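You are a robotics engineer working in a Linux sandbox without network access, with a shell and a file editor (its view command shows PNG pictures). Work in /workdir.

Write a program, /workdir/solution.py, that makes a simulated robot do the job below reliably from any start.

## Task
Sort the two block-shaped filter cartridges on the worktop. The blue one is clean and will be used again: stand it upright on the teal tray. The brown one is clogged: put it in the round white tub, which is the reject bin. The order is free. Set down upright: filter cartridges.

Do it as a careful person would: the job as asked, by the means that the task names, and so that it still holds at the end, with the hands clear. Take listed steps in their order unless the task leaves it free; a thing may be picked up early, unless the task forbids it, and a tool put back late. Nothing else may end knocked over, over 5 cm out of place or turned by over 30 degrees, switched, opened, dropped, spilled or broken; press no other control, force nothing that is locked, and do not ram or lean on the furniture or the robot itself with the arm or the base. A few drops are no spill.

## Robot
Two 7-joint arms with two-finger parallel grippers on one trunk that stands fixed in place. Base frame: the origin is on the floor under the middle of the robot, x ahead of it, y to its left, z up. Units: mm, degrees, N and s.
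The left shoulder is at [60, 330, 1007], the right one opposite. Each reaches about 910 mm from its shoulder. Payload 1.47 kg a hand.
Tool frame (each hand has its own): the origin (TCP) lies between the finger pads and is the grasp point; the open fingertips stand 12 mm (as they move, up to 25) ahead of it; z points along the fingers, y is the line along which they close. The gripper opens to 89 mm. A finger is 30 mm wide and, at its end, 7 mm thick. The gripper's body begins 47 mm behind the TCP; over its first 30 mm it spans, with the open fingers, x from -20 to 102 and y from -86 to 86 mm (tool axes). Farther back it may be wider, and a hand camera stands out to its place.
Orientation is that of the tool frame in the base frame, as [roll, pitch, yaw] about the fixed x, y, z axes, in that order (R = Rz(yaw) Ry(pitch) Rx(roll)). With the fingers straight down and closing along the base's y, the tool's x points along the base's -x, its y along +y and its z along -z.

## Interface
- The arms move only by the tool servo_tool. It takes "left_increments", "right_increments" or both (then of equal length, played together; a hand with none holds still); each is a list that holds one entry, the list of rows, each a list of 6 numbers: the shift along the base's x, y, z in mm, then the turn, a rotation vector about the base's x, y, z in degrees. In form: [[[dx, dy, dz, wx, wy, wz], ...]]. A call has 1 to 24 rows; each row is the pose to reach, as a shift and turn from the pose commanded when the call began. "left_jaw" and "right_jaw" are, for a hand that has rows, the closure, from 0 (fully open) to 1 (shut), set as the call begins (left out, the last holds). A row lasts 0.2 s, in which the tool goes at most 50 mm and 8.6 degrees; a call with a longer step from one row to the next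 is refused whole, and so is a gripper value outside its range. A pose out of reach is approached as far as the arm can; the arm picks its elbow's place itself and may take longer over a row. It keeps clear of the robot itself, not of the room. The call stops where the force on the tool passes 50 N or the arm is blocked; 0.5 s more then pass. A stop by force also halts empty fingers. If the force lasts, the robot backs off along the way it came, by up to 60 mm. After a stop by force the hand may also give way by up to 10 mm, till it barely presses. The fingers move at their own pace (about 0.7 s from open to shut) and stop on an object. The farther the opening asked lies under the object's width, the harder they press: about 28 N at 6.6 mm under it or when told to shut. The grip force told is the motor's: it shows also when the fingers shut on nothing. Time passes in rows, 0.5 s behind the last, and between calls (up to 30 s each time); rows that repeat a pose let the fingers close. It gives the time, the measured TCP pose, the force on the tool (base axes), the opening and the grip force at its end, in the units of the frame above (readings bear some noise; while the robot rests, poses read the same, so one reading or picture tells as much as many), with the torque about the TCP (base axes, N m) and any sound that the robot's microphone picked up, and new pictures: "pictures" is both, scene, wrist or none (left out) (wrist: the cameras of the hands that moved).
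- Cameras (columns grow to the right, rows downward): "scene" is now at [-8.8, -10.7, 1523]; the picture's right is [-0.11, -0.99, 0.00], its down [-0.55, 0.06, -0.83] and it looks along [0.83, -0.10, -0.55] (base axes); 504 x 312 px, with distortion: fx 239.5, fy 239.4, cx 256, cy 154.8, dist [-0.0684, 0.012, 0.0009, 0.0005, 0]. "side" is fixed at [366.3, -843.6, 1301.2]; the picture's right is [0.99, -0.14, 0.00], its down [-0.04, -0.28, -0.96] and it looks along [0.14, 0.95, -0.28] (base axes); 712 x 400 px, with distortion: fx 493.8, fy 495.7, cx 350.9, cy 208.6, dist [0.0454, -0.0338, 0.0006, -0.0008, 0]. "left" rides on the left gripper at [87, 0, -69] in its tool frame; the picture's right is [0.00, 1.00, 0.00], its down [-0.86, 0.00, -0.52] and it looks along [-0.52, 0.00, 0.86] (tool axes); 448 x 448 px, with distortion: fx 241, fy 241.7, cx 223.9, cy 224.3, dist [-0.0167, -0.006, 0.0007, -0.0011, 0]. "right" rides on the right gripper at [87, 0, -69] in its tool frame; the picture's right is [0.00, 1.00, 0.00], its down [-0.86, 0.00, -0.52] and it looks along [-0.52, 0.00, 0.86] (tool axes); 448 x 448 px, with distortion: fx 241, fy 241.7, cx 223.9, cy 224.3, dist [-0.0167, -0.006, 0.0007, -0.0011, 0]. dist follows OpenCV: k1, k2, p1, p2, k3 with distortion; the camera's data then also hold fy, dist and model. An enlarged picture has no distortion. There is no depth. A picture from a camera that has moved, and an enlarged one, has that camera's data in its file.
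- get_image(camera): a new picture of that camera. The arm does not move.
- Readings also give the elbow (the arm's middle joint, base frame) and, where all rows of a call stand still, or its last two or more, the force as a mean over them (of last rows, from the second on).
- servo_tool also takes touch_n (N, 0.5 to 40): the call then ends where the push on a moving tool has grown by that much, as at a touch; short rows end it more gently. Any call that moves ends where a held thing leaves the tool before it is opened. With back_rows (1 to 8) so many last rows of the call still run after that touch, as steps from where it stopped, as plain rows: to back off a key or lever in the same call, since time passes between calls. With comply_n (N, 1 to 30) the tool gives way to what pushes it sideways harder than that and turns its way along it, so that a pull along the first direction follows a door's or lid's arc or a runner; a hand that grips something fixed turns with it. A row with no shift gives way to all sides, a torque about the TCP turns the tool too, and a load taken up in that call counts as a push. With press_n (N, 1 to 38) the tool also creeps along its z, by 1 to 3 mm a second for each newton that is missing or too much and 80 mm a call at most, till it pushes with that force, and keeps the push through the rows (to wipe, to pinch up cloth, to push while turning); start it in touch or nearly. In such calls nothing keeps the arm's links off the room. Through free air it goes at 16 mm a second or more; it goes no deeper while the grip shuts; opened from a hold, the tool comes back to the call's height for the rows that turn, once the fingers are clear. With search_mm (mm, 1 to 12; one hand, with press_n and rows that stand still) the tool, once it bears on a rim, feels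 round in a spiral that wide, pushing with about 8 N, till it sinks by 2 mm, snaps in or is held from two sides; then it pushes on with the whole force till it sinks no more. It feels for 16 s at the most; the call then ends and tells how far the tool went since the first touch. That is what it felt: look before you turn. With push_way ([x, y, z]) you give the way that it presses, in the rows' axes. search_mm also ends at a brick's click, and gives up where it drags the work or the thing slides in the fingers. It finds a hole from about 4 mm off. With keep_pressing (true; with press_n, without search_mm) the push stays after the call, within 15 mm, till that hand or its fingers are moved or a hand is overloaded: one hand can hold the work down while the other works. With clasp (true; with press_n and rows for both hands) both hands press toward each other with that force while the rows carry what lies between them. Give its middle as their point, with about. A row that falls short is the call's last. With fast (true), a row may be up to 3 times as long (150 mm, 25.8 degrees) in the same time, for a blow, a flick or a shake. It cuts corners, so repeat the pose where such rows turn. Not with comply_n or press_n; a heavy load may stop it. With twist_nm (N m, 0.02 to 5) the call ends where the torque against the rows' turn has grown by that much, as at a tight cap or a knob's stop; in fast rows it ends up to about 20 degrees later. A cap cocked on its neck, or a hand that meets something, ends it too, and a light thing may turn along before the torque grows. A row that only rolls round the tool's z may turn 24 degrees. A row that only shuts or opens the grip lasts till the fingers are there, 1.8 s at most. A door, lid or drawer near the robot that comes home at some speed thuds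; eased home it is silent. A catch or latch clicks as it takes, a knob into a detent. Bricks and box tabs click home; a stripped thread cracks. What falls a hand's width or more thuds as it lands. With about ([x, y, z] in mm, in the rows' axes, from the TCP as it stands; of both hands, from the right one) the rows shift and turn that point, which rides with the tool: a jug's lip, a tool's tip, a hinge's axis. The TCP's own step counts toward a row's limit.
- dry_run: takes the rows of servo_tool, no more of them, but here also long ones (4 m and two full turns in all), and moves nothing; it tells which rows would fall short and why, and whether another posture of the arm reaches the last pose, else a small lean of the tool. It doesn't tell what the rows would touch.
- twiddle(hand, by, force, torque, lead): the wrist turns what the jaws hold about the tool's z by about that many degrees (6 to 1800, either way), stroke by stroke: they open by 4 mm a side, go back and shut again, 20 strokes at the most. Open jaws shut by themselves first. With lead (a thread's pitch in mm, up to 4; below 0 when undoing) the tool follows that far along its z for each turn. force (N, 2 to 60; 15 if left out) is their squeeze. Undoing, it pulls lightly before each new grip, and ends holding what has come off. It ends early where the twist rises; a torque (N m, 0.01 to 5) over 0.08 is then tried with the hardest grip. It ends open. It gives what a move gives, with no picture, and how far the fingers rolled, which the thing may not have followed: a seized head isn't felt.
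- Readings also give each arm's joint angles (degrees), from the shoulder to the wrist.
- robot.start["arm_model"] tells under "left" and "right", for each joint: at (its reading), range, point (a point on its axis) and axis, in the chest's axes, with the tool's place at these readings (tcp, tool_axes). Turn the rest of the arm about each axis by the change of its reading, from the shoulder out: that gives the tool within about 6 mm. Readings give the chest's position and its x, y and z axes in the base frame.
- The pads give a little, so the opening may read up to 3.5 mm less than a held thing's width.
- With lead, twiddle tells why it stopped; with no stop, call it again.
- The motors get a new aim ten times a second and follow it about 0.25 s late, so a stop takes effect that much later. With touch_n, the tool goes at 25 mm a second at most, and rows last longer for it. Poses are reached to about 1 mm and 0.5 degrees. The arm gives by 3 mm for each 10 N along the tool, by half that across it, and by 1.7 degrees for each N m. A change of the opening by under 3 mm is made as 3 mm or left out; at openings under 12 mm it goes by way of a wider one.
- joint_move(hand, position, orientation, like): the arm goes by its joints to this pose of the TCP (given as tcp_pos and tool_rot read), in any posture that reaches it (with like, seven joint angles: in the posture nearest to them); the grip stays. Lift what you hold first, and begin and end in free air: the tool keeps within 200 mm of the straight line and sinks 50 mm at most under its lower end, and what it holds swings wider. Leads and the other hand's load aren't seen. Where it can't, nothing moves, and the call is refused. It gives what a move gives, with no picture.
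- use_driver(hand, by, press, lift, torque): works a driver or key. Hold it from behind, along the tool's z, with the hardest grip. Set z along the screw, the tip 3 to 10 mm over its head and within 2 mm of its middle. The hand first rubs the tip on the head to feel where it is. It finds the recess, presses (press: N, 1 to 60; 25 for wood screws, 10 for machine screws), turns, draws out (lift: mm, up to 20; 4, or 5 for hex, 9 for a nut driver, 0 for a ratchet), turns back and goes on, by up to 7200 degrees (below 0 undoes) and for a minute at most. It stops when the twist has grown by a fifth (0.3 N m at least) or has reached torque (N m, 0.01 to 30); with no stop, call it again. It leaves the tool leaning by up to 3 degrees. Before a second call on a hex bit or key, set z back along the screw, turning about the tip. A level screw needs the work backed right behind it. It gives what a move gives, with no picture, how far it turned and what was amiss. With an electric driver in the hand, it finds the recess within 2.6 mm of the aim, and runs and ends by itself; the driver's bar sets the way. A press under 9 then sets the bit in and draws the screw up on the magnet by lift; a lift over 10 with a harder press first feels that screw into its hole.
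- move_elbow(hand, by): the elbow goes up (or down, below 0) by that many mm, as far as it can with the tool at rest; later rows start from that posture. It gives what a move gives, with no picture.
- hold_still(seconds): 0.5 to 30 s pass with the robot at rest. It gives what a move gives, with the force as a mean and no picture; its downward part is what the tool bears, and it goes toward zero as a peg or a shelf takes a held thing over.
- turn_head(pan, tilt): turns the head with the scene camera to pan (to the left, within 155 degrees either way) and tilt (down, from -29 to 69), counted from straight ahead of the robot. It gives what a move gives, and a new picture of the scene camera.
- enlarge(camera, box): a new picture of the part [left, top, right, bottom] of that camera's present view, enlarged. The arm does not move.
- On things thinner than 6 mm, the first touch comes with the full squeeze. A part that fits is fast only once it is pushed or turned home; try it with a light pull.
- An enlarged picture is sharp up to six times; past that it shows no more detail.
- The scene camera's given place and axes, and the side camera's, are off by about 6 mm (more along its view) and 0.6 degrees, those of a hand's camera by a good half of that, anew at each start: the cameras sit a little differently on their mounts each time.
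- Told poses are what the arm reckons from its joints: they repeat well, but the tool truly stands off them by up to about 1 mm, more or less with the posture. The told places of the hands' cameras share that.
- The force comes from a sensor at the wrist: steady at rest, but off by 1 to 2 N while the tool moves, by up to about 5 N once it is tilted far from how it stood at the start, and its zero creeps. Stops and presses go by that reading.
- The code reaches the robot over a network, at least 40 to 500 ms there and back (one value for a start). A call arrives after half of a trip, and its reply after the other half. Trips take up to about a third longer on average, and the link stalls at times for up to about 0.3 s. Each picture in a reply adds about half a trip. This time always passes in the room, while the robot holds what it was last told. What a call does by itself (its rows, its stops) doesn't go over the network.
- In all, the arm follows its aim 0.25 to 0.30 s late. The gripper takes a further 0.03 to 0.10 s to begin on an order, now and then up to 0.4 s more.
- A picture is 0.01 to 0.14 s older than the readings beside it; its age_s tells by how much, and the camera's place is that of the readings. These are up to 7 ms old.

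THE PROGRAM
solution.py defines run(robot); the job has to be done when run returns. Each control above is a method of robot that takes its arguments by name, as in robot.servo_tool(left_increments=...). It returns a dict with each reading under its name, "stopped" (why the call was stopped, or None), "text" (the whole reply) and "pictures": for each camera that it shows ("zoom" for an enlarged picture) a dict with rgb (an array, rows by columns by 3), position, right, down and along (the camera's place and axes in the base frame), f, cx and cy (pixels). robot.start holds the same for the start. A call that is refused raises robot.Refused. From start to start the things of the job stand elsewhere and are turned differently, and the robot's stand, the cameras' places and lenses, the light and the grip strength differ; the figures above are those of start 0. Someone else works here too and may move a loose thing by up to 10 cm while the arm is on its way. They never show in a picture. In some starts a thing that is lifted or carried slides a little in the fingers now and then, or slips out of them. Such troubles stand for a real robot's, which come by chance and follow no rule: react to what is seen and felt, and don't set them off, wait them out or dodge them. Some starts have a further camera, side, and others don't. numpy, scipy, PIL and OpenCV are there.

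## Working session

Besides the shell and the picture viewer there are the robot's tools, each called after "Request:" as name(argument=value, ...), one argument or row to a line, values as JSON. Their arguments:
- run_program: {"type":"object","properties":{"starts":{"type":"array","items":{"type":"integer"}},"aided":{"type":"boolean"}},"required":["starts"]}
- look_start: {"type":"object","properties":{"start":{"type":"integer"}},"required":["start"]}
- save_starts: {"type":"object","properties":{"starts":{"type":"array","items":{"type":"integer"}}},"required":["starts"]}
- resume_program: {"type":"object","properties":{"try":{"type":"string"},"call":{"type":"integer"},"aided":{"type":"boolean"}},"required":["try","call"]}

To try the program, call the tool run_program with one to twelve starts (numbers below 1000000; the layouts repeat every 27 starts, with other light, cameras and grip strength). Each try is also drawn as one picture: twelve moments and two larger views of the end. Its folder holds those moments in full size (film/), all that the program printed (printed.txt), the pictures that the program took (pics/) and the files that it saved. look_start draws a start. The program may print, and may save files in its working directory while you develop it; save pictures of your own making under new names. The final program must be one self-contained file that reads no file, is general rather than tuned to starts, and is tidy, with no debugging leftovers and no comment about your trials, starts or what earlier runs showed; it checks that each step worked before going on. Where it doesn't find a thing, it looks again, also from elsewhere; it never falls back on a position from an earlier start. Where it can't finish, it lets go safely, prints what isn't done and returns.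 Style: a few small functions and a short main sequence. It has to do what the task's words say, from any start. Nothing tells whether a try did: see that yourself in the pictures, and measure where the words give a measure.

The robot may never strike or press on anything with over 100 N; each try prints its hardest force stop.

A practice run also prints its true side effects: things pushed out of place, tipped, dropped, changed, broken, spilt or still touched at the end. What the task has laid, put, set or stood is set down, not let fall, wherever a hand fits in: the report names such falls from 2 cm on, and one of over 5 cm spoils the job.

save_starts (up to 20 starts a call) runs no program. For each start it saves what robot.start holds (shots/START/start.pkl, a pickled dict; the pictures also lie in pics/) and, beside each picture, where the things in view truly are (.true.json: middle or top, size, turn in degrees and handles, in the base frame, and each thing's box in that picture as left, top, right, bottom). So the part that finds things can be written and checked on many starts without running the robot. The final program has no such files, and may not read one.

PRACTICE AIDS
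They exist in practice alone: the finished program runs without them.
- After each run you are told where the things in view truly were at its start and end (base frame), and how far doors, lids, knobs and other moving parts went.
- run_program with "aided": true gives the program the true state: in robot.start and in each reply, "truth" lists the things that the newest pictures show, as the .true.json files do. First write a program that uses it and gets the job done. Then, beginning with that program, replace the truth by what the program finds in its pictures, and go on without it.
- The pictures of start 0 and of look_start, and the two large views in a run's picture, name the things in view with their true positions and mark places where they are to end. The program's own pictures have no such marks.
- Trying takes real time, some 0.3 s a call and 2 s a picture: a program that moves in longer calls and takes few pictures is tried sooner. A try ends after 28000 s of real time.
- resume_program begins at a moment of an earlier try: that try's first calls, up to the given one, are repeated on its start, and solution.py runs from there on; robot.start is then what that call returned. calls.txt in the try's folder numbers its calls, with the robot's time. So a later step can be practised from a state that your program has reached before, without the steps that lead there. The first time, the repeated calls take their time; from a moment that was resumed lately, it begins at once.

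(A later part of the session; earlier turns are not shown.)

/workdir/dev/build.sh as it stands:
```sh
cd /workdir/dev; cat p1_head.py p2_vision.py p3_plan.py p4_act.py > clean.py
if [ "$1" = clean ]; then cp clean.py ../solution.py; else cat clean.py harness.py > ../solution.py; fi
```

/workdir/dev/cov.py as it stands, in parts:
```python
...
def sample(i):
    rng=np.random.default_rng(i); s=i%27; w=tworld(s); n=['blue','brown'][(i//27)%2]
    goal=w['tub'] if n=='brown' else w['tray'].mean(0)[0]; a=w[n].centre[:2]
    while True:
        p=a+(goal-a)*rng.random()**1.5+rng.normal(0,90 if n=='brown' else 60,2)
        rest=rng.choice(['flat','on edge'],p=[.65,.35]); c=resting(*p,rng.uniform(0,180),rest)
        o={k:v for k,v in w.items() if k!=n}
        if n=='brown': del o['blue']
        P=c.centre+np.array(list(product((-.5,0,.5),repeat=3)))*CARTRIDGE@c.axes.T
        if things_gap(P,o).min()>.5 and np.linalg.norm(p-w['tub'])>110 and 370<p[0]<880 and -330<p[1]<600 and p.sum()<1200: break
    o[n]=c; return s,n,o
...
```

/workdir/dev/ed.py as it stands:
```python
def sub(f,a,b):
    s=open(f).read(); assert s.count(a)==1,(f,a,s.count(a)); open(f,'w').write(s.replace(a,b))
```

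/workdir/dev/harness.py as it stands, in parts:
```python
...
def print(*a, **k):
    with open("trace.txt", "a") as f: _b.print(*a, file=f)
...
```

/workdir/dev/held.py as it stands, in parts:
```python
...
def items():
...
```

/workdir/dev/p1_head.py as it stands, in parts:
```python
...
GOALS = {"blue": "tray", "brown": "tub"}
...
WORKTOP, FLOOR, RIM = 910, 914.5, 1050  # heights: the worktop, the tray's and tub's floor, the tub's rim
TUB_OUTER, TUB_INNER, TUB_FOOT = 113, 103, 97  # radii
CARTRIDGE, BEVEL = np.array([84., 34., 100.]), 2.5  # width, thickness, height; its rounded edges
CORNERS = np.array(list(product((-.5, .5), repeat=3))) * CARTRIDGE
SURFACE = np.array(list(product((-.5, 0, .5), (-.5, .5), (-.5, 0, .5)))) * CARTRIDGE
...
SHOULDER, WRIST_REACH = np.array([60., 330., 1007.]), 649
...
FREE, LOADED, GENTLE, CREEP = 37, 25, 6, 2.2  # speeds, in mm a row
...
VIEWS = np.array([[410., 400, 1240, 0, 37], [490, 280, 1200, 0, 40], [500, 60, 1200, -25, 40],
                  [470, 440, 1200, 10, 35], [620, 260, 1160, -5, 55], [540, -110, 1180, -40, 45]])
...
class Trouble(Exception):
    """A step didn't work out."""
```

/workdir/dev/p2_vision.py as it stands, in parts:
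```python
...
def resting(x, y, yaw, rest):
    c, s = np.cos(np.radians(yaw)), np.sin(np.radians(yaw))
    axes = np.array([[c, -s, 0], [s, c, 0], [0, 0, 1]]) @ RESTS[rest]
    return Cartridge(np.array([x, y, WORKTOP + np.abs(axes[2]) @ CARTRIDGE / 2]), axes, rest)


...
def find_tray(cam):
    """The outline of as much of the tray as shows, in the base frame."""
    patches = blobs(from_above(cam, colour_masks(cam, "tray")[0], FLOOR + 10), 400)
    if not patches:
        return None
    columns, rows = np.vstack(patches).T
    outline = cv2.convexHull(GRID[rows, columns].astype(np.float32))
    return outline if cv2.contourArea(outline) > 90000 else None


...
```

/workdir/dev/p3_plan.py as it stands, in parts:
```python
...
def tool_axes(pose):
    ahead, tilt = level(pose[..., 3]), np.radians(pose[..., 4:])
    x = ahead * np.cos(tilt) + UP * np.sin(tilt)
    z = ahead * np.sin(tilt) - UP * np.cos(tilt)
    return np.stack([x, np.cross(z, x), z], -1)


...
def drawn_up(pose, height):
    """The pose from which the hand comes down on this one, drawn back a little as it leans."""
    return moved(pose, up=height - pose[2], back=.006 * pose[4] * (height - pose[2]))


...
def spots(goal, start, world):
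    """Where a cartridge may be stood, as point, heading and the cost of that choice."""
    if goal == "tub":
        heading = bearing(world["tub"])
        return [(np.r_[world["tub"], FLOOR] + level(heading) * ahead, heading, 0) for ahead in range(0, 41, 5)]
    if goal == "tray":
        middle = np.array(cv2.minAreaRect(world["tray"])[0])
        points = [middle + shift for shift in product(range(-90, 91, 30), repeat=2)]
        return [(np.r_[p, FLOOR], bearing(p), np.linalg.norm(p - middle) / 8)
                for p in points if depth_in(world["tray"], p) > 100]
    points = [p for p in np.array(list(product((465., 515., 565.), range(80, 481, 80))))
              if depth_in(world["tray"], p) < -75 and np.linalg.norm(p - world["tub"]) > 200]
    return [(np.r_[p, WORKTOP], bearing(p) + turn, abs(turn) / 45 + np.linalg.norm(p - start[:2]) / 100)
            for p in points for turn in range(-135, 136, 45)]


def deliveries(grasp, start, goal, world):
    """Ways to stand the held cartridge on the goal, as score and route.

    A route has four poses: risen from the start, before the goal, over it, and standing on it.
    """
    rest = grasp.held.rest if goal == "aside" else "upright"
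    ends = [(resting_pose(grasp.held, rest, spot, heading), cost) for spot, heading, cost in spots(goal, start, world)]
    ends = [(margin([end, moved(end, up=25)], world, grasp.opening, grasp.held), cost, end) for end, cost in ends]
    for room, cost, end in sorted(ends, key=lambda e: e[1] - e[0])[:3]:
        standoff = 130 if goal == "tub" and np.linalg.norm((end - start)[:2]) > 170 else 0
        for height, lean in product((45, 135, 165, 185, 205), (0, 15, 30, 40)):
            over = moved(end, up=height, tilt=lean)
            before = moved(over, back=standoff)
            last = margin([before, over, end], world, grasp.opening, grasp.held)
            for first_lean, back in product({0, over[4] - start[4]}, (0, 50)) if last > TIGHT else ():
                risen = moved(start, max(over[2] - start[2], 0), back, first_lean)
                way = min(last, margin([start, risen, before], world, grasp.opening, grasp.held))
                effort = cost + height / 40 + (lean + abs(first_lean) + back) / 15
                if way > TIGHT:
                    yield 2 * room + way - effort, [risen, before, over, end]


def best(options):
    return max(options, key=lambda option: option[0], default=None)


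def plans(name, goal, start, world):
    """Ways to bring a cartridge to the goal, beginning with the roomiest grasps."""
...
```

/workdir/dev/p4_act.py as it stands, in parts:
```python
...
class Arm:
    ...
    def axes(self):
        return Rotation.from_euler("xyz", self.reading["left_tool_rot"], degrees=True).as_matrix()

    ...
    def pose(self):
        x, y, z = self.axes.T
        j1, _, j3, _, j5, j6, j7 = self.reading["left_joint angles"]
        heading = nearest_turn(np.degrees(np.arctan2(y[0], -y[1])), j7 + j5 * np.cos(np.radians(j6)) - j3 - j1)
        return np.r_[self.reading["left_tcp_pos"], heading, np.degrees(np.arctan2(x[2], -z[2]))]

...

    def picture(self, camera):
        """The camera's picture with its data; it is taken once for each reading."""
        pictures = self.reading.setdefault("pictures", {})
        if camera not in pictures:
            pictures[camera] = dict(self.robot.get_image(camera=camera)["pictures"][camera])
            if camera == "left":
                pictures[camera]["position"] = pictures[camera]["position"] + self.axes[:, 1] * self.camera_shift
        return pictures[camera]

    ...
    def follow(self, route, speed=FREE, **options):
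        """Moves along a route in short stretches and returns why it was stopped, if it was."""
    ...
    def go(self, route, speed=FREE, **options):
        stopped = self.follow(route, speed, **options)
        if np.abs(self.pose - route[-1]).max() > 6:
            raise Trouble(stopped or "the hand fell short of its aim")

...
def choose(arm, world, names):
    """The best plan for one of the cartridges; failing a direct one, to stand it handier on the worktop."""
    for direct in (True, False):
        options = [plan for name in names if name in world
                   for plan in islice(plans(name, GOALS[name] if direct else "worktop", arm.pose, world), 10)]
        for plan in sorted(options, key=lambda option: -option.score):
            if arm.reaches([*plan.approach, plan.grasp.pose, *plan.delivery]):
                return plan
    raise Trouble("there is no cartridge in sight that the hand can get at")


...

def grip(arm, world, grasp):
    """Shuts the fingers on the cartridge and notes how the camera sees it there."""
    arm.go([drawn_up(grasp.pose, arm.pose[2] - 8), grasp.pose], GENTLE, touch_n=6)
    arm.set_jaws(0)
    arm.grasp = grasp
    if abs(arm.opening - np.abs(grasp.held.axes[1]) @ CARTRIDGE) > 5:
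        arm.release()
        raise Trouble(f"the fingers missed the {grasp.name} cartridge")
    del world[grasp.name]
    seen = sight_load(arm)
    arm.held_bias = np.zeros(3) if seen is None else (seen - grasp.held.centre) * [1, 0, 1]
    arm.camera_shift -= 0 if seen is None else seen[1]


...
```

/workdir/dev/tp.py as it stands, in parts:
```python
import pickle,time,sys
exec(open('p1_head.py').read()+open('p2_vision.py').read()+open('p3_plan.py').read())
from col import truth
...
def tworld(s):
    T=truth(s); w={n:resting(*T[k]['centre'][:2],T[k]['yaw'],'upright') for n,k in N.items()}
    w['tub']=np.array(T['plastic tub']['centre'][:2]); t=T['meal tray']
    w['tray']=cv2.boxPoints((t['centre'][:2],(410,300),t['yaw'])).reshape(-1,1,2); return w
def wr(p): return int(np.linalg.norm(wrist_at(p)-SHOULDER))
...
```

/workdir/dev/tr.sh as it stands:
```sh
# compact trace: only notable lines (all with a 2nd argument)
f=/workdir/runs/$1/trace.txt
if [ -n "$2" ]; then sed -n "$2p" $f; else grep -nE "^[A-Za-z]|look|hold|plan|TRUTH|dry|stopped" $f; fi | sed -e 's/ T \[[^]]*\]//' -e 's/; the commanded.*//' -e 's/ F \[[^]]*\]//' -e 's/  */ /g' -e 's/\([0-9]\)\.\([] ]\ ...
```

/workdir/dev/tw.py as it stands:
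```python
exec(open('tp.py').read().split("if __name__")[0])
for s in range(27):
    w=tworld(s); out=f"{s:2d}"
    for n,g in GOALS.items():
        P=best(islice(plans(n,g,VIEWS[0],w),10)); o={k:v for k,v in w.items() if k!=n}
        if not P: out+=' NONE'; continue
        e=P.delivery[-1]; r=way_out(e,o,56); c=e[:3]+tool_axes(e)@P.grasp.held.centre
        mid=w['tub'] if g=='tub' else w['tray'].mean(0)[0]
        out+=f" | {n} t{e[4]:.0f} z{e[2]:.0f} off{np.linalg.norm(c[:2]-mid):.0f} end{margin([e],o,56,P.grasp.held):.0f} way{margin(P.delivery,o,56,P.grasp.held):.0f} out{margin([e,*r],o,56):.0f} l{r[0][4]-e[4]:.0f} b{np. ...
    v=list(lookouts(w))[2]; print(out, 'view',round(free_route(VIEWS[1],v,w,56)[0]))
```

```bash
cd /workdir/dev; python3 - <<'EOF'
from ed import sub
sub('p2_vision.py','''    """The outline of as much of the tray as shows, in the base frame."""''','''    """The tray's corners in the base frame, if enough of it shows."""''')
sub('p2_vision.py','''    return outline if cv2.contourArea(outline) > 90000 else None
''','''    box = cv2.minAreaRect(outline)
    whole = np.abs(np.sort(box[1]) - TRAY).max() < 35 and cv2.contourArea(outline) > .65 * TRAY.prod()
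    return cv2.boxPoints(box) if whole else None
''')
sub('p1_head.py','TUB_OUTER, TUB_INNER, TUB_FOOT = 113, 103, 97  # radii\n','TUB_OUTER, TUB_INNER, TUB_FOOT = 113, 103, 97  # radii\nTRAY = np.array([306., 416.])\n')
sub('p3_plan.py','middle = np.array(cv2.minAreaRect(world["tray"])[0])','middle = world["tray"].mean(0)')
sub('p3_plan.py','effort = cost + height / 40 +','effort = cost + height / (40 if goal == "tub" else 4) +')
sub('p4_act.py','''    """The best plan for one of the cartridges; failing a direct one, to stand it handier on the worktop."""
    for direct in (True, False):
        options = [plan for name in names if name in world
                   for plan in islice(plans(name, GOALS[name] if direct else "worktop", arm.pose, world), 10)]
''','''    """The best plan for one of the cartridges; failing a direct one, to stand it up or to lay it aside first."""
    for stopover in (None, "worktop", "aside"):
        options = [plan for name in names if name in world
                   for plan in islice(plans(name, stopover or GOALS[name], arm.pose, world), 10)]
''')
sub('p4_act.py','''        if np.abs(self.pose - route[-1]).max() > 6:
            raise''','''        if not self.is_at(route[-1]):
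            raise''')
sub('p4_act.py','''    def picture(self, camera):''','''    def is_at(self, pose):
        return np.abs(self.pose - pose).max() < 6

    def picture(self, camera):''')
sub('p4_act.py','''def grip(arm, world, grasp):
    """Shuts the fingers on the cartridge and notes how the camera sees it there."""
    arm.go([drawn_up(grasp.pose, arm.pose[2] - 8), grasp.pose], GENTLE, touch_n=6)
''','''def straddle(arm, pose):
    """Lowers the open fingers; if one lands on the cartridge, they try again a little to the side."""
    above = drawn_up(pose, arm.pose[2] - 8)
    for shift in np.outer((0, 4, -4), np.r_[tool_axes(pose)[:, 1], 0, 0]):
        arm.follow([above + shift, pose + shift], GENTLE, touch_n=6)
        if arm.is_at(pose + shift):
            return
        above = drawn_up(pose, arm.pose[2] + 12)
        arm.go([above + shift], GENTLE)
    raise Trouble("something is in the way of the fingers")


def grip(arm, world, grasp):
    """Shuts the fingers on the cartridge and notes how the camera sees it there."""
    straddle(arm, grasp.pose)
''')
sub('tp.py',".reshape(-1,1,2); return w","; return w")
sub('tw.py',"w['tray'].mean(0)[0]","w['tray'].mean(0)")
sub('cov.py',"w['tray'].mean(0)[0]","w['tray'].mean(0)")
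s=open('cov.py').read()
s=s[:s.index('def job')]+'''def after(P):
    e=P.delivery[-1]; a=tool_axes(e); h=P.grasp.held; c=e[:3]+a@h.centre; ax=a@h.axes
    rest=h.rest if P.goal=='aside' else 'upright'; v=ax[:,0 if rest=='upright' else 2]
    r=resting(c[0],c[1],0,rest); v0=r.axes[:,0 if rest=='upright' else 2]
    return resting(c[0],c[1],np.degrees(np.arctan2(v[1],v[0])-np.arctan2(v0[1],v0[0])),rest)
def job(i):
    s,n,w=sample(i); c0=w[n]; seq=''
    for step in range(6):
        for g in (GOALS[n],'worktop','aside'):
            P=best(islice(plans(n,g,VIEWS[0],w),4))
            if P: break
        if not P and n=='blue' and 'brown' in w: del w['brown']; continue
        if not P:
            D=best(drags(n,VIEWS[0],w)) if 'drags' in globals() else None
            if D: w[n]=w[n]._replace(centre=w[n].centre+(D[1][-1]-D[1][-2])[:3]); seq+='d'; continue
            seq+='X'; break
        seq+=g[0]
        if g==GOALS[n]: break
        w[n]=after(P)
    return i,n,str(c0.rest),seq,c0.centre[:2].round().tolist(),round(np.linalg.norm(c0.centre[:2]-w['tub'])),round(np.linalg.norm(c0.centre[:2]-SHOULDER[:2]))
if __name__=='__main__':
    from collections import Counter
    R=Pool().map(job,range(216))
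    for n in GOALS: print(n,Counter(r[3] for r in R if r[1]==n))
    print(*[r for r in R if not r[3].endswith('t') and r[3]!='X'],sep='\\n')
'''
open('cov.py','w').write(s)
EOF
time OMP_NUM_THREADS=1 python3 cov.py; cat > tl.py <<'EOF'
exec(open('tp.py').read().split("if __name__")[0])
o=''
for s in range(27):
    w=tworld(s); P={n:best(islice(plans(n,g,VIEWS[0],w),10)) for n,g in GOALS.items()}
    first=max(P,key=lambda n:P[n].score)
    if first=='brown': del w['brown']; P['blue']=best(islice(plans('blue','tray',VIEWS[0],w),10))
    o+=f"{s}:{first[:2]} {P['blue'].delivery[0][2]:.0f} | "
print(o)
EOF
OMP_NUM_THREADS=1 python3 tl.py
```

```text
blue Counter({'t': 54, 'wt': 43, 'X': 6, 'awt': 3, 'at': 2})
brown Counter({'wt': 88, 'X': 20})

0:bl 1036 | 1:br 1036 | 2:br 1033 | 3:bl 1036 | 4:bl 1036 | 5:bl 1036 | 6:br 1036 | 7:br 1036 | 8:br 1036 | 9:br 1036 | 10:br 1028 | 11:bl 1036 | 12:br 1036 | 13:br 1036 | 14:bl 1036 | 15:br 1036 | 16:bl 1036 | 17:bl 1126 | 18:br 1036 | 19:br 1036 | 20:br 1036 | 21:bl 1036 | 22:bl 1036 | 23:bl 1036 | 24:bl 1036 | 25:bl 1036 | 26:br 1036 | 
real	2m6.934s
user	4m9.488s
sys	0m0.134s
```

```bash
cd /workdir/dev; sh build.sh; cat > sm.sh <<'EOF'
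for r in /workdir/runs/$1_*; do echo "$(basename $r): $(grep -E '^[A-Z]' $r/trace.txt | sed 's/Starting over: //;s/stopped in row [0-9]* (left hand): //' | cut -c1-60 | uniq -c | sed 's/  */ /' | tr '\n' '|')"; done
EOF
```

```text
(no output)
```

Request:
run_program(
  starts=[1,9,10,11,12,13,14,15,16,17,18,19],
  aided=true,
)

```text
start 1: the program ran to its end; ended at 352 s after 134 calls; force stops 0; side effects: spent cartridge was dropped, not set down; clogged filter cartridge was let fall 14 cm into its place; picture: runs/011_start1/film.png
truly, at the start (base frame, mm): filter cartridge middle [475.0, 478.0, 960.0], turned 57.0 degrees; meal tray middle [661.0, -27.0, 920.0], turned 26.0 degrees; clogged filter cartridge middle [507.0, 303.0, 960.0], turned -39.0 degrees; plastic tub middle [700.0, 440.0, 980.0], turned -6.0 degrees
truly, at the end (base frame, mm): filter cartridge middle [486.0, 502.0, 960.0], turned 44.0 degrees; meal tray middle [661.0, -27.0, 920.0], turned 26.0 degrees; clogged filter cartridge middle [413.0, 438.0, 927.0], turned 121.0 degrees; plastic tub middle [700.0, 440.0, 980.0], turned -6.0 degrees
truly, parts that move: toaster browning dial turns from 0 (shut) to 250 (open) degrees: 100 at the start, 100 to 100 on the way, 100 at the end; crockery cupboard cutlery drawer slides from 0 (shut) to 440 (open) mm: 0 at the start, 0 to 0 on the way, 0 at the end

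start 9: the program ran to its end; ended at 137 s after 89 calls; force stops 0; side effects: none; picture: runs/011_start9/film.png
truly, at the start (base frame, mm): filter cartridge middle [398.0, 291.0, 960.0], turned -3.0 degrees; meal tray middle [642.0, -243.0, 922.0], turned -78.0 degrees; clogged filter cartridge middle [412.0, 114.0, 960.0], turned -92.0 degrees; plastic tub middle [726.0, 361.0, 980.0], turned 118.0 degrees
truly, at the end (base frame, mm): filter cartridge middle [571.0, -164.0, 966.0], turned -44.0 degrees; meal tray middle [642.0, -243.0, 922.0], turned -78.0 degrees; clogged filter cartridge middle [734.0, 358.0, 964.0], turned 2.0 degrees; plastic tub middle [726.0, 361.0, 980.0], turned 118.0 degrees; two-handled beaker middle [651.0, 566.0, 1416.0], turned -45.0 degrees; coffee maker lid middle [92.0, 668.0, 1152.0], turned to -0.0 degrees (shut 0.0, open 88.0); mug middle [290.0, 808.0, 1399.0], turned 68.0 degrees; coffee maker power switch middle [127.0, 554.0, 926.0], turned to -0.0 degrees (shut 0.0, open 50.0)
truly, parts that move: coffee maker lid turns from 0 (shut) to 88 (open) degrees: -0 at the start, -0 to -0 on the way, -0 at the end; coffee maker power switch turns from 0 (shut) to 50 (open) degrees: -0 at the start, -0 to -0 on the way, -0 at the end; crockery cupboard cutlery drawer slides from 0 (shut) to 440 (open) mm: 0 at the start, 0 to 0 on the way, 0 at the end; toaster browning dial turns from 0 (shut) to 250 (open) degrees: 100 at the start, 100 to 100 on the way, 100 at the end; toaster lever slides from 0 (shut) to 76 (open) mm: -0 at the start, -0 to -0 on the way, -0 at the end

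start 10: the program ran to its end; ended at 150 s after 100 calls; force stops 0; side effects: none; picture: runs/011_start10/film.png
truly, at the start (base frame, mm): filter cartridge middle [474.0, 365.0, 960.0], turned 89.0 degrees; meal tray middle [580.0, -107.0, 920.0], turned 56.0 degrees; clogged filter cartridge middle [346.0, 450.0, 960.0], turned 137.0 degrees; plastic tub middle [635.0, 361.0, 980.0], turned 91.0 degrees; coffee carafe middle [62.0, 684.0, 1003.0], turned 0.0 degrees
truly, at the end (base frame, mm): filter cartridge middle [572.0, -108.0, 965.0], turned -41.0 degrees; meal tray middle [580.0, -107.0, 920.0], turned 56.0 degrees; clogged filter cartridge middle [641.0, 358.0, 964.0], turned 3.0 degrees; plastic tub middle [635.0, 361.0, 980.0], turned 91.0 degrees
truly, parts that move: toaster browning dial turns from 0 (shut) to 250 (open) degrees: 100 at the start, 100 to 100 on the way, 100 at the end; toaster cancel button slides from 0 (shut) to 2 (open) mm: -0 at the start, -0 to -0 on the way, -0 at the end; coffee maker power switch turns from 0 (shut) to 50 (open) degrees: -0 at the start, -0 to -0 on the way, -0 at the end; toaster lever slides from 0 (shut) to 76 (open) mm: -0 at the start, -0 to -0 on the way, -0 at the end; crockery cupboard cutlery drawer slides from 0 (shut) to 440 (open) mm: 0 at the start, 0 to 0 on the way, 0 at the end

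start 11: the program ran to its end; ended at 156 s after 91 calls; force stops 0; side effects: none; picture: runs/011_start11/film.png
truly, at the start (base frame, mm): filter cartridge middle [471.0, 302.0, 960.0], turned -57.0 degrees; meal tray middle [614.0, -219.0, 920.0], turned 8.0 degrees; clogged filter cartridge middle [407.0, 106.0, 960.0], turned -62.0 degrees; plastic tub middle [696.0, 365.0, 980.0], turned 98.0 degrees
truly, at the end (base frame, mm): filter cartridge middle [584.0, -188.0, 965.0], turned -44.0 degrees; meal tray middle [614.0, -219.0, 920.0], turned 8.0 degrees; clogged filter cartridge middle [701.0, 364.0, 964.0], turned 3.0 degrees; plastic tub middle [696.0, 365.0, 980.0], turned 98.0 degrees; coffee maker lid middle [92.0, 668.0, 1152.0], turned to -0.0 degrees (shut 0.0, open 88.0); mug middle [290.0, 808.0, 1399.0], turned 68.0 degrees
truly, parts that move: coffee maker lid turns from 0 (shut) to 88 (open) degrees: -0 at the start, -0 to -0 on the way, -0 at the end; toaster browning dial turns from 0 (shut) to 250 (open) degrees: 100 at the start, 100 to 100 on the way, 100 at the end; coffee maker power switch turns from 0 (shut) to 50 (open) degrees: -0 at the start, -0 to -0 on the way, -0 at the end; toaster cancel button slides from 0 (shut) to 2 (open) mm: -0 at the start, -0 to -0 on the way, -0 at the end; crockery cupboard cutlery drawer slides from 0 (shut) to 440 (open) mm: 0 at the start, 0 to 0 on the way, 0 at the end; toaster lever slides from 0 (shut) to 76 (open) mm: -0 at the start, -0 to -0 on the way, -0 at the end

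start 12: the program ran to its end; ended at 128 s after 88 calls; force stops 0; side effects: none; picture: runs/011_start12/film.png
truly, at the start (base frame, mm): filter cartridge middle [462.0, 348.0, 960.0], turned -18.0 degrees; meal tray middle [524.0, -259.0, 920.0], turned -174.0 degrees; clogged filter cartridge middle [400.0, 90.0, 960.0], turned -24.0 degrees; plastic tub middle [659.0, 215.0, 980.0], turned 20.0 degrees
truly, at the end (base frame, mm): filter cartridge middle [492.0, -229.0, 965.0], turned -53.0 degrees; meal tray middle [524.0, -259.0, 920.0], turned -174.0 degrees; clogged filter cartridge middle [666.0, 212.0, 964.0], turned -11.0 degrees; plastic tub middle [659.0, 215.0, 980.0], turned 20.0 degrees; two-handled beaker middle [651.0, 566.0, 1416.0], turned -45.0 degrees; coffee maker power switch middle [127.0, 554.0, 926.0], turned to -0.0 degrees (shut 0.0, open 50.0)
truly, parts that move: coffee maker power switch turns from 0 (shut) to 50 (open) degrees: -0 at the start, -0 to -0 on the way, -0 at the end; crockery cupboard cutlery drawer slides from 0 (shut) to 440 (open) mm: 0 at the start, 0 to 0 on the way, 0 at the end; toaster browning dial turns from 0 (shut) to 250 (open) degrees: 100 at the start, 100 to 100 on the way, 100 at the end; toaster cancel button slides from 0 (shut) to 2 (open) mm: -0 at the start, -0 to -0 on the way, -0 at the end

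start 13: the program ran to its end; ended at 142 s after 93 calls; force stops 0; side effects: none; picture: runs/011_start13/film.png
truly, at the start (base frame, mm): filter cartridge middle [499.0, 482.0, 960.0], turned -128.0 degrees; meal tray middle [602.0, -187.0, 920.0], turned -6.0 degrees; clogged filter cartridge middle [512.0, 231.0, 960.0], turned 157.0 degrees; plastic tub middle [780.0, 279.0, 980.0], turned -90.0 degrees
truly, at the end (base frame, mm): filter cartridge middle [598.0, -186.0, 965.0], turned 136.0 degrees; meal tray middle [602.0, -187.0, 920.0], turned -6.0 degrees; clogged filter cartridge middle [782.0, 277.0, 964.0], turned 176.0 degrees; plastic tub middle [780.0, 279.0, 980.0], turned -89.0 degrees; coffee maker lid middle [142.0, 718.0, 1152.0], turned to -0.0 degrees (shut 0.0, open 88.0); coffee maker power switch middle [177.0, 604.0, 926.0], turned to -0.0 degrees (shut 0.0, open 50.0)
truly, parts that move: coffee maker lid turns from 0 (shut) to 88 (open) degrees: -0 at the start, -0 to -0 on the way, -0 at the end; coffee maker power switch turns from 0 (shut) to 50 (open) degrees: -0 at the start, -0 to -0 on the way, -0 at the end; crockery cupboard cutlery drawer slides from 0 (shut) to 440 (open) mm: 0 at the start, 0 to 0 on the way, 0 at the end; toaster browning dial turns from 0 (shut) to 250 (open) degrees: 100 at the start, 100 to 100 on the way, 100 at the end; toaster cancel button slides from 0 (shut) to 2 (open) mm: -0 at the start, -0 to -0 on the way, -0 at the end; toaster lever slides from 0 (shut) to 76 (open) mm: -0 at the start, -0 to -0 on the way, -0 at the end

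start 14: the program ran to its end; ended at 172 s after 108 calls; force stops 0; side effects: none; picture: runs/011_start14/film.png
truly, at the start (base frame, mm): filter cartridge middle [443.0, 487.0, 960.0], turned -74.0 degrees; meal tray middle [620.0, -137.0, 920.0], turned -11.0 degrees; clogged filter cartridge middle [406.0, 257.0, 960.0], turned -151.0 degrees; plastic tub middle [652.0, 388.0, 980.0], turned 1.0 degrees
truly, at the end (base frame, mm): filter cartridge middle [618.0, -138.0, 965.0], turned 140.0 degrees; meal tray middle [620.0, -137.0, 920.0], turned -11.0 degrees; clogged filter cartridge middle [664.0, 383.0, 964.0], turned 5.0 degrees; plastic tub middle [652.0, 388.0, 980.0], turned 1.0 degrees
truly, parts that move: crockery cupboard cutlery drawer slides from 0 (shut) to 440 (open) mm: 0 at the start, 0 to 0 on the way, 0 at the end; coffee maker power switch turns from 0 (shut) to 50 (open) degrees: -0 at the start, -0 to -0 on the way, -0 at the end; toaster browning dial turns from 0 (shut) to 250 (open) degrees: 100 at the start, 100 to 100 on the way, 100 at the end; toaster cancel button slides from 0 (shut) to 2 (open) mm: -0 at the start, -0 to -0 on the way, -0 at the end; toaster lever slides from 0 (shut) to 76 (open) mm: -0 at the start, -0 to -0 on the way, -0 at the end; coffee maker lid turns from 0 (shut) to 88 (open) degrees: -0 at the start, -0 to -0 on the way, -0 at the end

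start 15: the program ran to its end; ended at 146 s after 95 calls; force stops 0; side effects: none; picture: runs/011_start15/film.png
truly, at the start (base frame, mm): filter cartridge middle [474.0, 399.0, 960.0], turned -52.0 degrees; meal tray middle [651.0, -165.0, 920.0], turned 58.0 degrees; clogged filter cartridge middle [467.0, 135.0, 960.0], turned 20.0 degrees; plastic tub middle [713.0, 327.0, 980.0], turned 10.0 degrees
truly, at the end (base frame, mm): filter cartridge middle [658.0, -184.0, 965.0], turned 139.0 degrees; meal tray middle [651.0, -165.0, 920.0], turned 58.0 degrees; clogged filter cartridge middle [720.0, 321.0, 964.0], turned -1.0 degrees; plastic tub middle [713.0, 327.0, 980.0], turned 10.0 degrees; two-handled beaker middle [651.0, 566.0, 1416.0], turned -45.0 degrees; coffee maker lid middle [92.0, 668.0, 1152.0], turned to -0.0 degrees (shut 0.0, open 88.0); coffee maker power switch middle [127.0, 554.0, 926.0], turned to -0.0 degrees (shut 0.0, open 50.0)
truly, parts that move: coffee maker lid turns from 0 (shut) to 88 (open) degrees: -0 at the start, -0 to -0 on the way, -0 at the end; coffee maker power switch turns from 0 (shut) to 50 (open) degrees: -0 at the start, -0 to -0 on the way, -0 at the end; crockery cupboard cutlery drawer slides from 0 (shut) to 440 (open) mm: 0 at the start, 0 to 0 on the way, 0 at the end; toaster lever slides from 0 (shut) to 76 (open) mm: -0 at the start, -0 to -0 on the way, -0 at the end; toaster browning dial turns from 0 (shut) to 250 (open) degrees: 100 at the start, 100 to 100 on the way, 100 at the end; toaster cancel button slides from 0 (shut) to 2 (open) mm: -0 at the start, -0 to -0 on the way, -0 at the end

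start 16: the program ran to its end; ended at 157 s after 94 calls; force stops 0; side effects: none; picture: runs/011_start16/film.png
truly, at the start (base frame, mm): filter cartridge middle [459.0, 183.0, 960.0], turned 112.0 degrees; meal tray middle [672.0, -151.0, 920.0], turned 171.0 degrees; clogged filter cartridge middle [648.0, 209.0, 960.0], turned -119.0 degrees; plastic tub middle [828.0, 217.0, 980.0], turned 100.0 degrees
truly, at the end (base frame, mm): filter cartridge middle [642.0, -151.0, 965.0], turned 140.0 degrees; meal tray middle [672.0, -151.0, 920.0], turned 171.0 degrees; clogged filter cartridge middle [847.0, 213.0, 964.0], turned 171.0 degrees; plastic tub middle [828.0, 217.0, 980.0], turned 100.0 degrees; two-handled beaker middle [651.0, 566.0, 1416.0], turned -45.0 degrees; two-handled beaker middle [705.0, 621.0, 1416.0], turned -45.0 degrees; coffee maker power switch middle [127.0, 554.0, 926.0], turned to -0.0 degrees (shut 0.0, open 50.0)
truly, parts that move: coffee maker power switch turns from 0 (shut) to 50 (open) degrees: -0 at the start, -0 to -0 on the way, -0 at the end; crockery cupboard cutlery drawer slides from 0 (shut) to 440 (open) mm: 0 at the start, 0 to 0 on the way, 0 at the end; toaster browning dial turns from 0 (shut) to 250 (open) degrees: 100 at the start, 100 to 100 on the way, 100 at the end; toaster cancel button slides from 0 (shut) to 2 (open) mm: -0 at the start, -0 to -0 on the way, -0 at the end

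start 17: the program ran to its end; ended at 173 s after 99 calls; force stops 0; side effects: none; picture: runs/011_start17/film.png
truly, at the start (base frame, mm): filter cartridge middle [467.0, 321.0, 960.0], turned 119.0 degrees; meal tray middle [726.0, -66.0, 920.0], turned 19.0 degrees; clogged filter cartridge middle [547.0, 258.0, 960.0], turned -76.0 degrees; plastic tub middle [707.0, 397.0, 980.0], turned -88.0 degrees
truly, at the end (base frame, mm): filter cartridge middle [726.0, -66.0, 965.0], turned 149.0 degrees; meal tray middle [726.0, -66.0, 920.0], turned 19.0 degrees; clogged filter cartridge middle [735.0, 400.0, 964.0], turned -174.0 degrees; plastic tub middle [707.0, 397.0, 980.0], turned -88.0 degrees; coffee maker power switch middle [177.0, 604.0, 926.0], turned to -0.0 degrees (shut 0.0, open 50.0)
truly, parts that move: coffee maker power switch turns from 0 (shut) to 50 (open) degrees: -0 at the start, -0 to -0 on the way, -0 at the end; toaster browning dial turns from 0 (shut) to 250 (open) degrees: 100 at the start, 100 to 100 on the way, 100 at the end; crockery cupboard cutlery drawer slides from 0 (shut) to 440 (open) mm: 0 at the start, 0 to 0 on the way, 0 at the end; toaster cancel button slides from 0 (shut) to 2 (open) mm: -0 at the start, -0 to -0 on the way, -0 at the end; toaster lever slides from 0 (shut) to 76 (open) mm: -0 at the start, -0 to -0 on the way, -0 at the end

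start 18: the program ran to its end; ended at 133 s after 88 calls; force stops 0; side effects: none; picture: runs/011_start18/film.png
truly, at the start (base frame, mm): filter cartridge middle [405.0, 450.0, 960.0], turned 42.0 degrees; meal tray middle [522.0, -224.0, 922.0], turned 83.0 degrees; clogged filter cartridge middle [443.0, 87.0, 960.0], turned 141.0 degrees; plastic tub middle [699.0, 187.0, 980.0], turned -164.0 degrees
truly, at the end (base frame, mm): filter cartridge middle [506.0, -172.0, 966.0], turned -48.0 degrees; meal tray middle [522.0, -224.0, 922.0], turned 83.0 degrees; clogged filter cartridge middle [706.0, 184.0, 964.0], turned 167.0 degrees; plastic tub middle [699.0, 187.0, 980.0], turned -164.0 degrees
truly, parts that move: coffee maker power switch turns from 0 (shut) to 50 (open) degrees: -0 at the start, -0 to -0 on the way, -0 at the end; crockery cupboard cutlery drawer slides from 0 (shut) to 440 (open) mm: 0 at the start, 0 to 0 on the way, 0 at the end; toaster browning dial turns from 0 (shut) to 250 (open) degrees: 100 at the start, 100 to 100 on the way, 100 at the end; toaster cancel button slides from 0 (shut) to 2 (open) mm: -0 at the start, -0 to -0 on the way, -0 at the end; toaster lever slides from 0 (shut) to 76 (open) mm: -0 at the start, -0 to -0 on the way, -0 at the end

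start 19: the program ran to its end; ended at 135 s after 93 calls; force stops 0; side effects: none; picture: runs/011_start19/film.png
truly, at the start (base frame, mm): filter cartridge middle [473.0, 405.0, 960.0], turned -109.0 degrees; meal tray middle [691.0, -236.0, 920.0], turned 10.0 degrees; clogged filter cartridge middle [521.0, 83.0, 960.0], turned -161.0 degrees; plastic tub middle [766.0, 178.0, 980.0], turned -170.0 degrees
truly, at the end (base frame, mm): filter cartridge middle [662.0, -207.0, 965.0], turned 138.0 degrees; meal tray middle [691.0, -236.0, 920.0], turned 10.0 degrees; clogged filter cartridge middle [787.0, 172.0, 964.0], turned 168.0 degrees; plastic tub middle [766.0, 178.0, 980.0], turned -170.0 degrees; coffee maker lid middle [142.0, 668.0, 1152.0], turned to -0.0 degrees (shut 0.0, open 88.0); coffee maker power switch middle [177.0, 554.0, 926.0], turned to -0.0 degrees (shut 0.0, open 50.0); coffee carafe middle [162.0, 634.0, 1003.0], turned 0.0 degrees; mug middle [340.0, 808.0, 1399.0], turned 68.0 degrees
truly, parts that move: coffee maker lid turns from 0 (shut) to 88 (open) degrees: -0 at the start, -0 to -0 on the way, -0 at the end; coffee maker power switch turns from 0 (shut) to 50 (open) degrees: -0 at the start, -0 to -0 on the way, -0 at the end; crockery cupboard cutlery drawer slides from 0 (shut) to 440 (open) mm: 0 at the start, 0 to 0 on the way, 0 at the end; toaster browning dial turns from 0 (shut) to 250 (open) degrees: 100 at the start, 100 to 100 on the way, 100 at the end; toaster cancel button slides from 0 (shut) to 2 (open) mm: -0 at the start, -0 to -0 on the way, -0 at the end
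```

```bash
cd /workdir/dev; sh sm.sh 011
```

```text
011_start1:  2 the brown cartridge slid in the fingers and was set down for| 1 the brown cartridge slipped out of the fingers.| 21 there is no cartridge in sight that the hand can get at.| 1 Not done: the blue cartridge wasn't seen standing upright at| 1 Not done: the brown cartridge wasn't seen standing upright a|
011_start10: 
011_start11: 
011_start12: 
011_start13: 
011_start14: 
011_start15: 
011_start16: 
011_start17: 
011_start18: 
011_start19: 
011_start9: 
```

```bash
cd /workdir; sh dev/tr.sh 011_start1 | cut -c1-150 | head -38; grep -n "" runs/011_start1/trace.txt | sed -n 78,90p | cut -c1-170
```

```text
13: look tub [-6 4] tray [12 10] blue up [-3 3 0] 0 brown up [-4 5 0] -1
14: plan brown->tub 80 [500 311 987 -40 15] 1 [ 700 445 1156 10 55] 2.6s
17: look brown up [1 4 0] -0 tub [-2 6]
18: plan brown->tub 83 [504 309 987 -39 15] 1 [ 704 447 1156 10 55] 0.8s
20: look brown up [1 3 0] -0
24: hold False [ 4.4 -0 -65.1] err [-2 2 -3] cam 3.4
25: 42.4 servo [ 502 312 1022] J [-34 -18 28 127 21 60 -54] E [ 37 285 1300] o 34.0 28.1 stopped in row 2 (left hand): the force on the tool changed b
27:Starting over: the brown cartridge slid in the fingers and was set down for a new grip.
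31: look tub [-6 0] tray [12 10] blue up [-3 -1 0] 1 brown up [-4 2 0] -1
32: plan brown->tub 80 [501 311 987 -40 15] 1 [ 700 441 1156 10 55] 2.2s
35: look brown up [-2 1 0] -0 tub [-2 6]
36: plan brown->tub 83 [503 310 987 -39 15] 1 [ 704 447 1156 10 55] 0.8s
38: look brown up [-2 1 0] -0
42: hold False [ -5.8 0 -54.5] err [-2 2 -2] cam 3.2
43: 70.2 servo [ 502 312 1012] J [-31 -17 27 128 21 58 -54] E [ 37 288 1301] o 34.0 28.5 stopped in row 7 (left hand): the force on the tool changed b
45:Starting over: the brown cartridge slid in the fingers and was set down for a new grip.
49: look tub [-6 0] tray [12 11] blue up [-3 -0 0] 0 brown up [-4 2 0] -0
50: plan brown->tub 80 [501 312 987 -39 15] 1 [ 700 441 1156 10 55] 2.3s
53: look brown up [-1 1 0] -0 tub [-2 6]
54: plan brown->tub 83 [504 311 987 -39 15] 1 [ 704 447 1156 10 55] 0.7s
56: look brown up [-1 1 0] -0
60: hold True [ -3.9 0 -26.5] err [-1 1 -1] cam 3.3
61: 98.2 servo [ 502 313 1156] J [-31 -16 23 105 18 80 -49] E [ 39 294 1302] o 0.0 20.8 stopped in row 6 (left hand): the held thing left the tool
62: TRUTH blue ([474.0, 481.0, 960.0], 55.0, 0)
63: TRUTH brown ([434.0, 397.0, 973.0], 156.0, 60)
64:Starting over: the brown cartridge slipped out of the fingers.
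66: TRUTH blue ([486.0, 502.0, 960.0], 44.0, 0)
67: TRUTH brown ([413.0, 438.0, 927.0], 121.0, 90)
69: look tub [-6 0] tray [12 10] blue up [-4 0 0] 1 brown flat [3 6 0] 59
70:Starting over: there is no cartridge in sight that the hand can get at.
72: look tub [-6 0] tray [12 10] blue up [-4 -0 0] 1 brown flat [3 6 0] 59
73:Starting over: there is no cartridge in sight that the hand can get at.
75: look tub [-6 0] tray [12 10] blue up [-4 -0 0] 1 brown flat [3 5 0] 59
76:Starting over: there is no cartridge in sight that the hand can get at.
78: look tub [-6 0] tray [11 11] blue up [-4 0 0] 1 brown flat [3 5 0] 59
79:Starting over: there is no cartridge in sight that the hand can get at.
81: look tub [-6 0] tray [12 11] blue up [-4 -0 0] 0 brown flat [3 5 0] 59
82:Starting over: there is no cartridge in sight that the hand can get at.
78:   look  tub [-6.  0.] tray [11. 11.] blue upright [-4.  0.  0.] 1 brown flat [3. 5. 0.] 59
79:Starting over: there is no cartridge in sight that the hand can get at.
80:  151.8 servo [ 409  400 1240] J [-40 -47  11 123  27  71 -32] E [ -69  208 1246] F [0.3, -0.9, 1.0] T [0.08, 0.14, 0.1] o 0.0 20.9 
81:   look  tub [-6.  0.] tray [12. 11.] blue upright [-4. -0.  0.] 0 brown flat [3. 5. 0.] 59
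82:Starting over: there is no cartridge in sight that the hand can get at.
83:  164.2 servo [ 411  400 1240] J [-41 -46  12 122  27  71 -31] E [ -67  208 1247] F [0.1, -0.8, 1.1] T [0.08, 0.12, 0.1] o 0.0 20.7 
84:   look  tub [-6.  0.] tray [12.  9.] blue upright [-4.  0.  0.] 0 brown flat [3. 6. 0.] 59
85:Starting over: there is no cartridge in sight that the hand can get at.
86:  176.6 servo [ 410  399 1240] J [-40 -47  11 123  27  71 -32] E [ -69  208 1246] F [0.1, -1.0, 1.2] T [0.1, 0.12, 0.12] o 0.0 21.4 
87:   look  tub [-6.  0.] tray [12. 10.] blue upright [-4.  0.  0.] 1 brown flat [3. 6. 0.] 59
88:Starting over: there is no cartridge in sight that the hand can get at.
89:  189.1 servo [ 410  401 1240] J [-40 -46  11 122  27  71 -31] E [ -67  209 1248] F [-0.1, -0.6, 1.1] T [0.06, 0.08, 0.09] o 0.0 20.7 
90:   look  tub [-6.  0.] tray [12. 11.] blue upright [-4.  0.  0.] 1 brown flat [3. 5. 0.] 59
```

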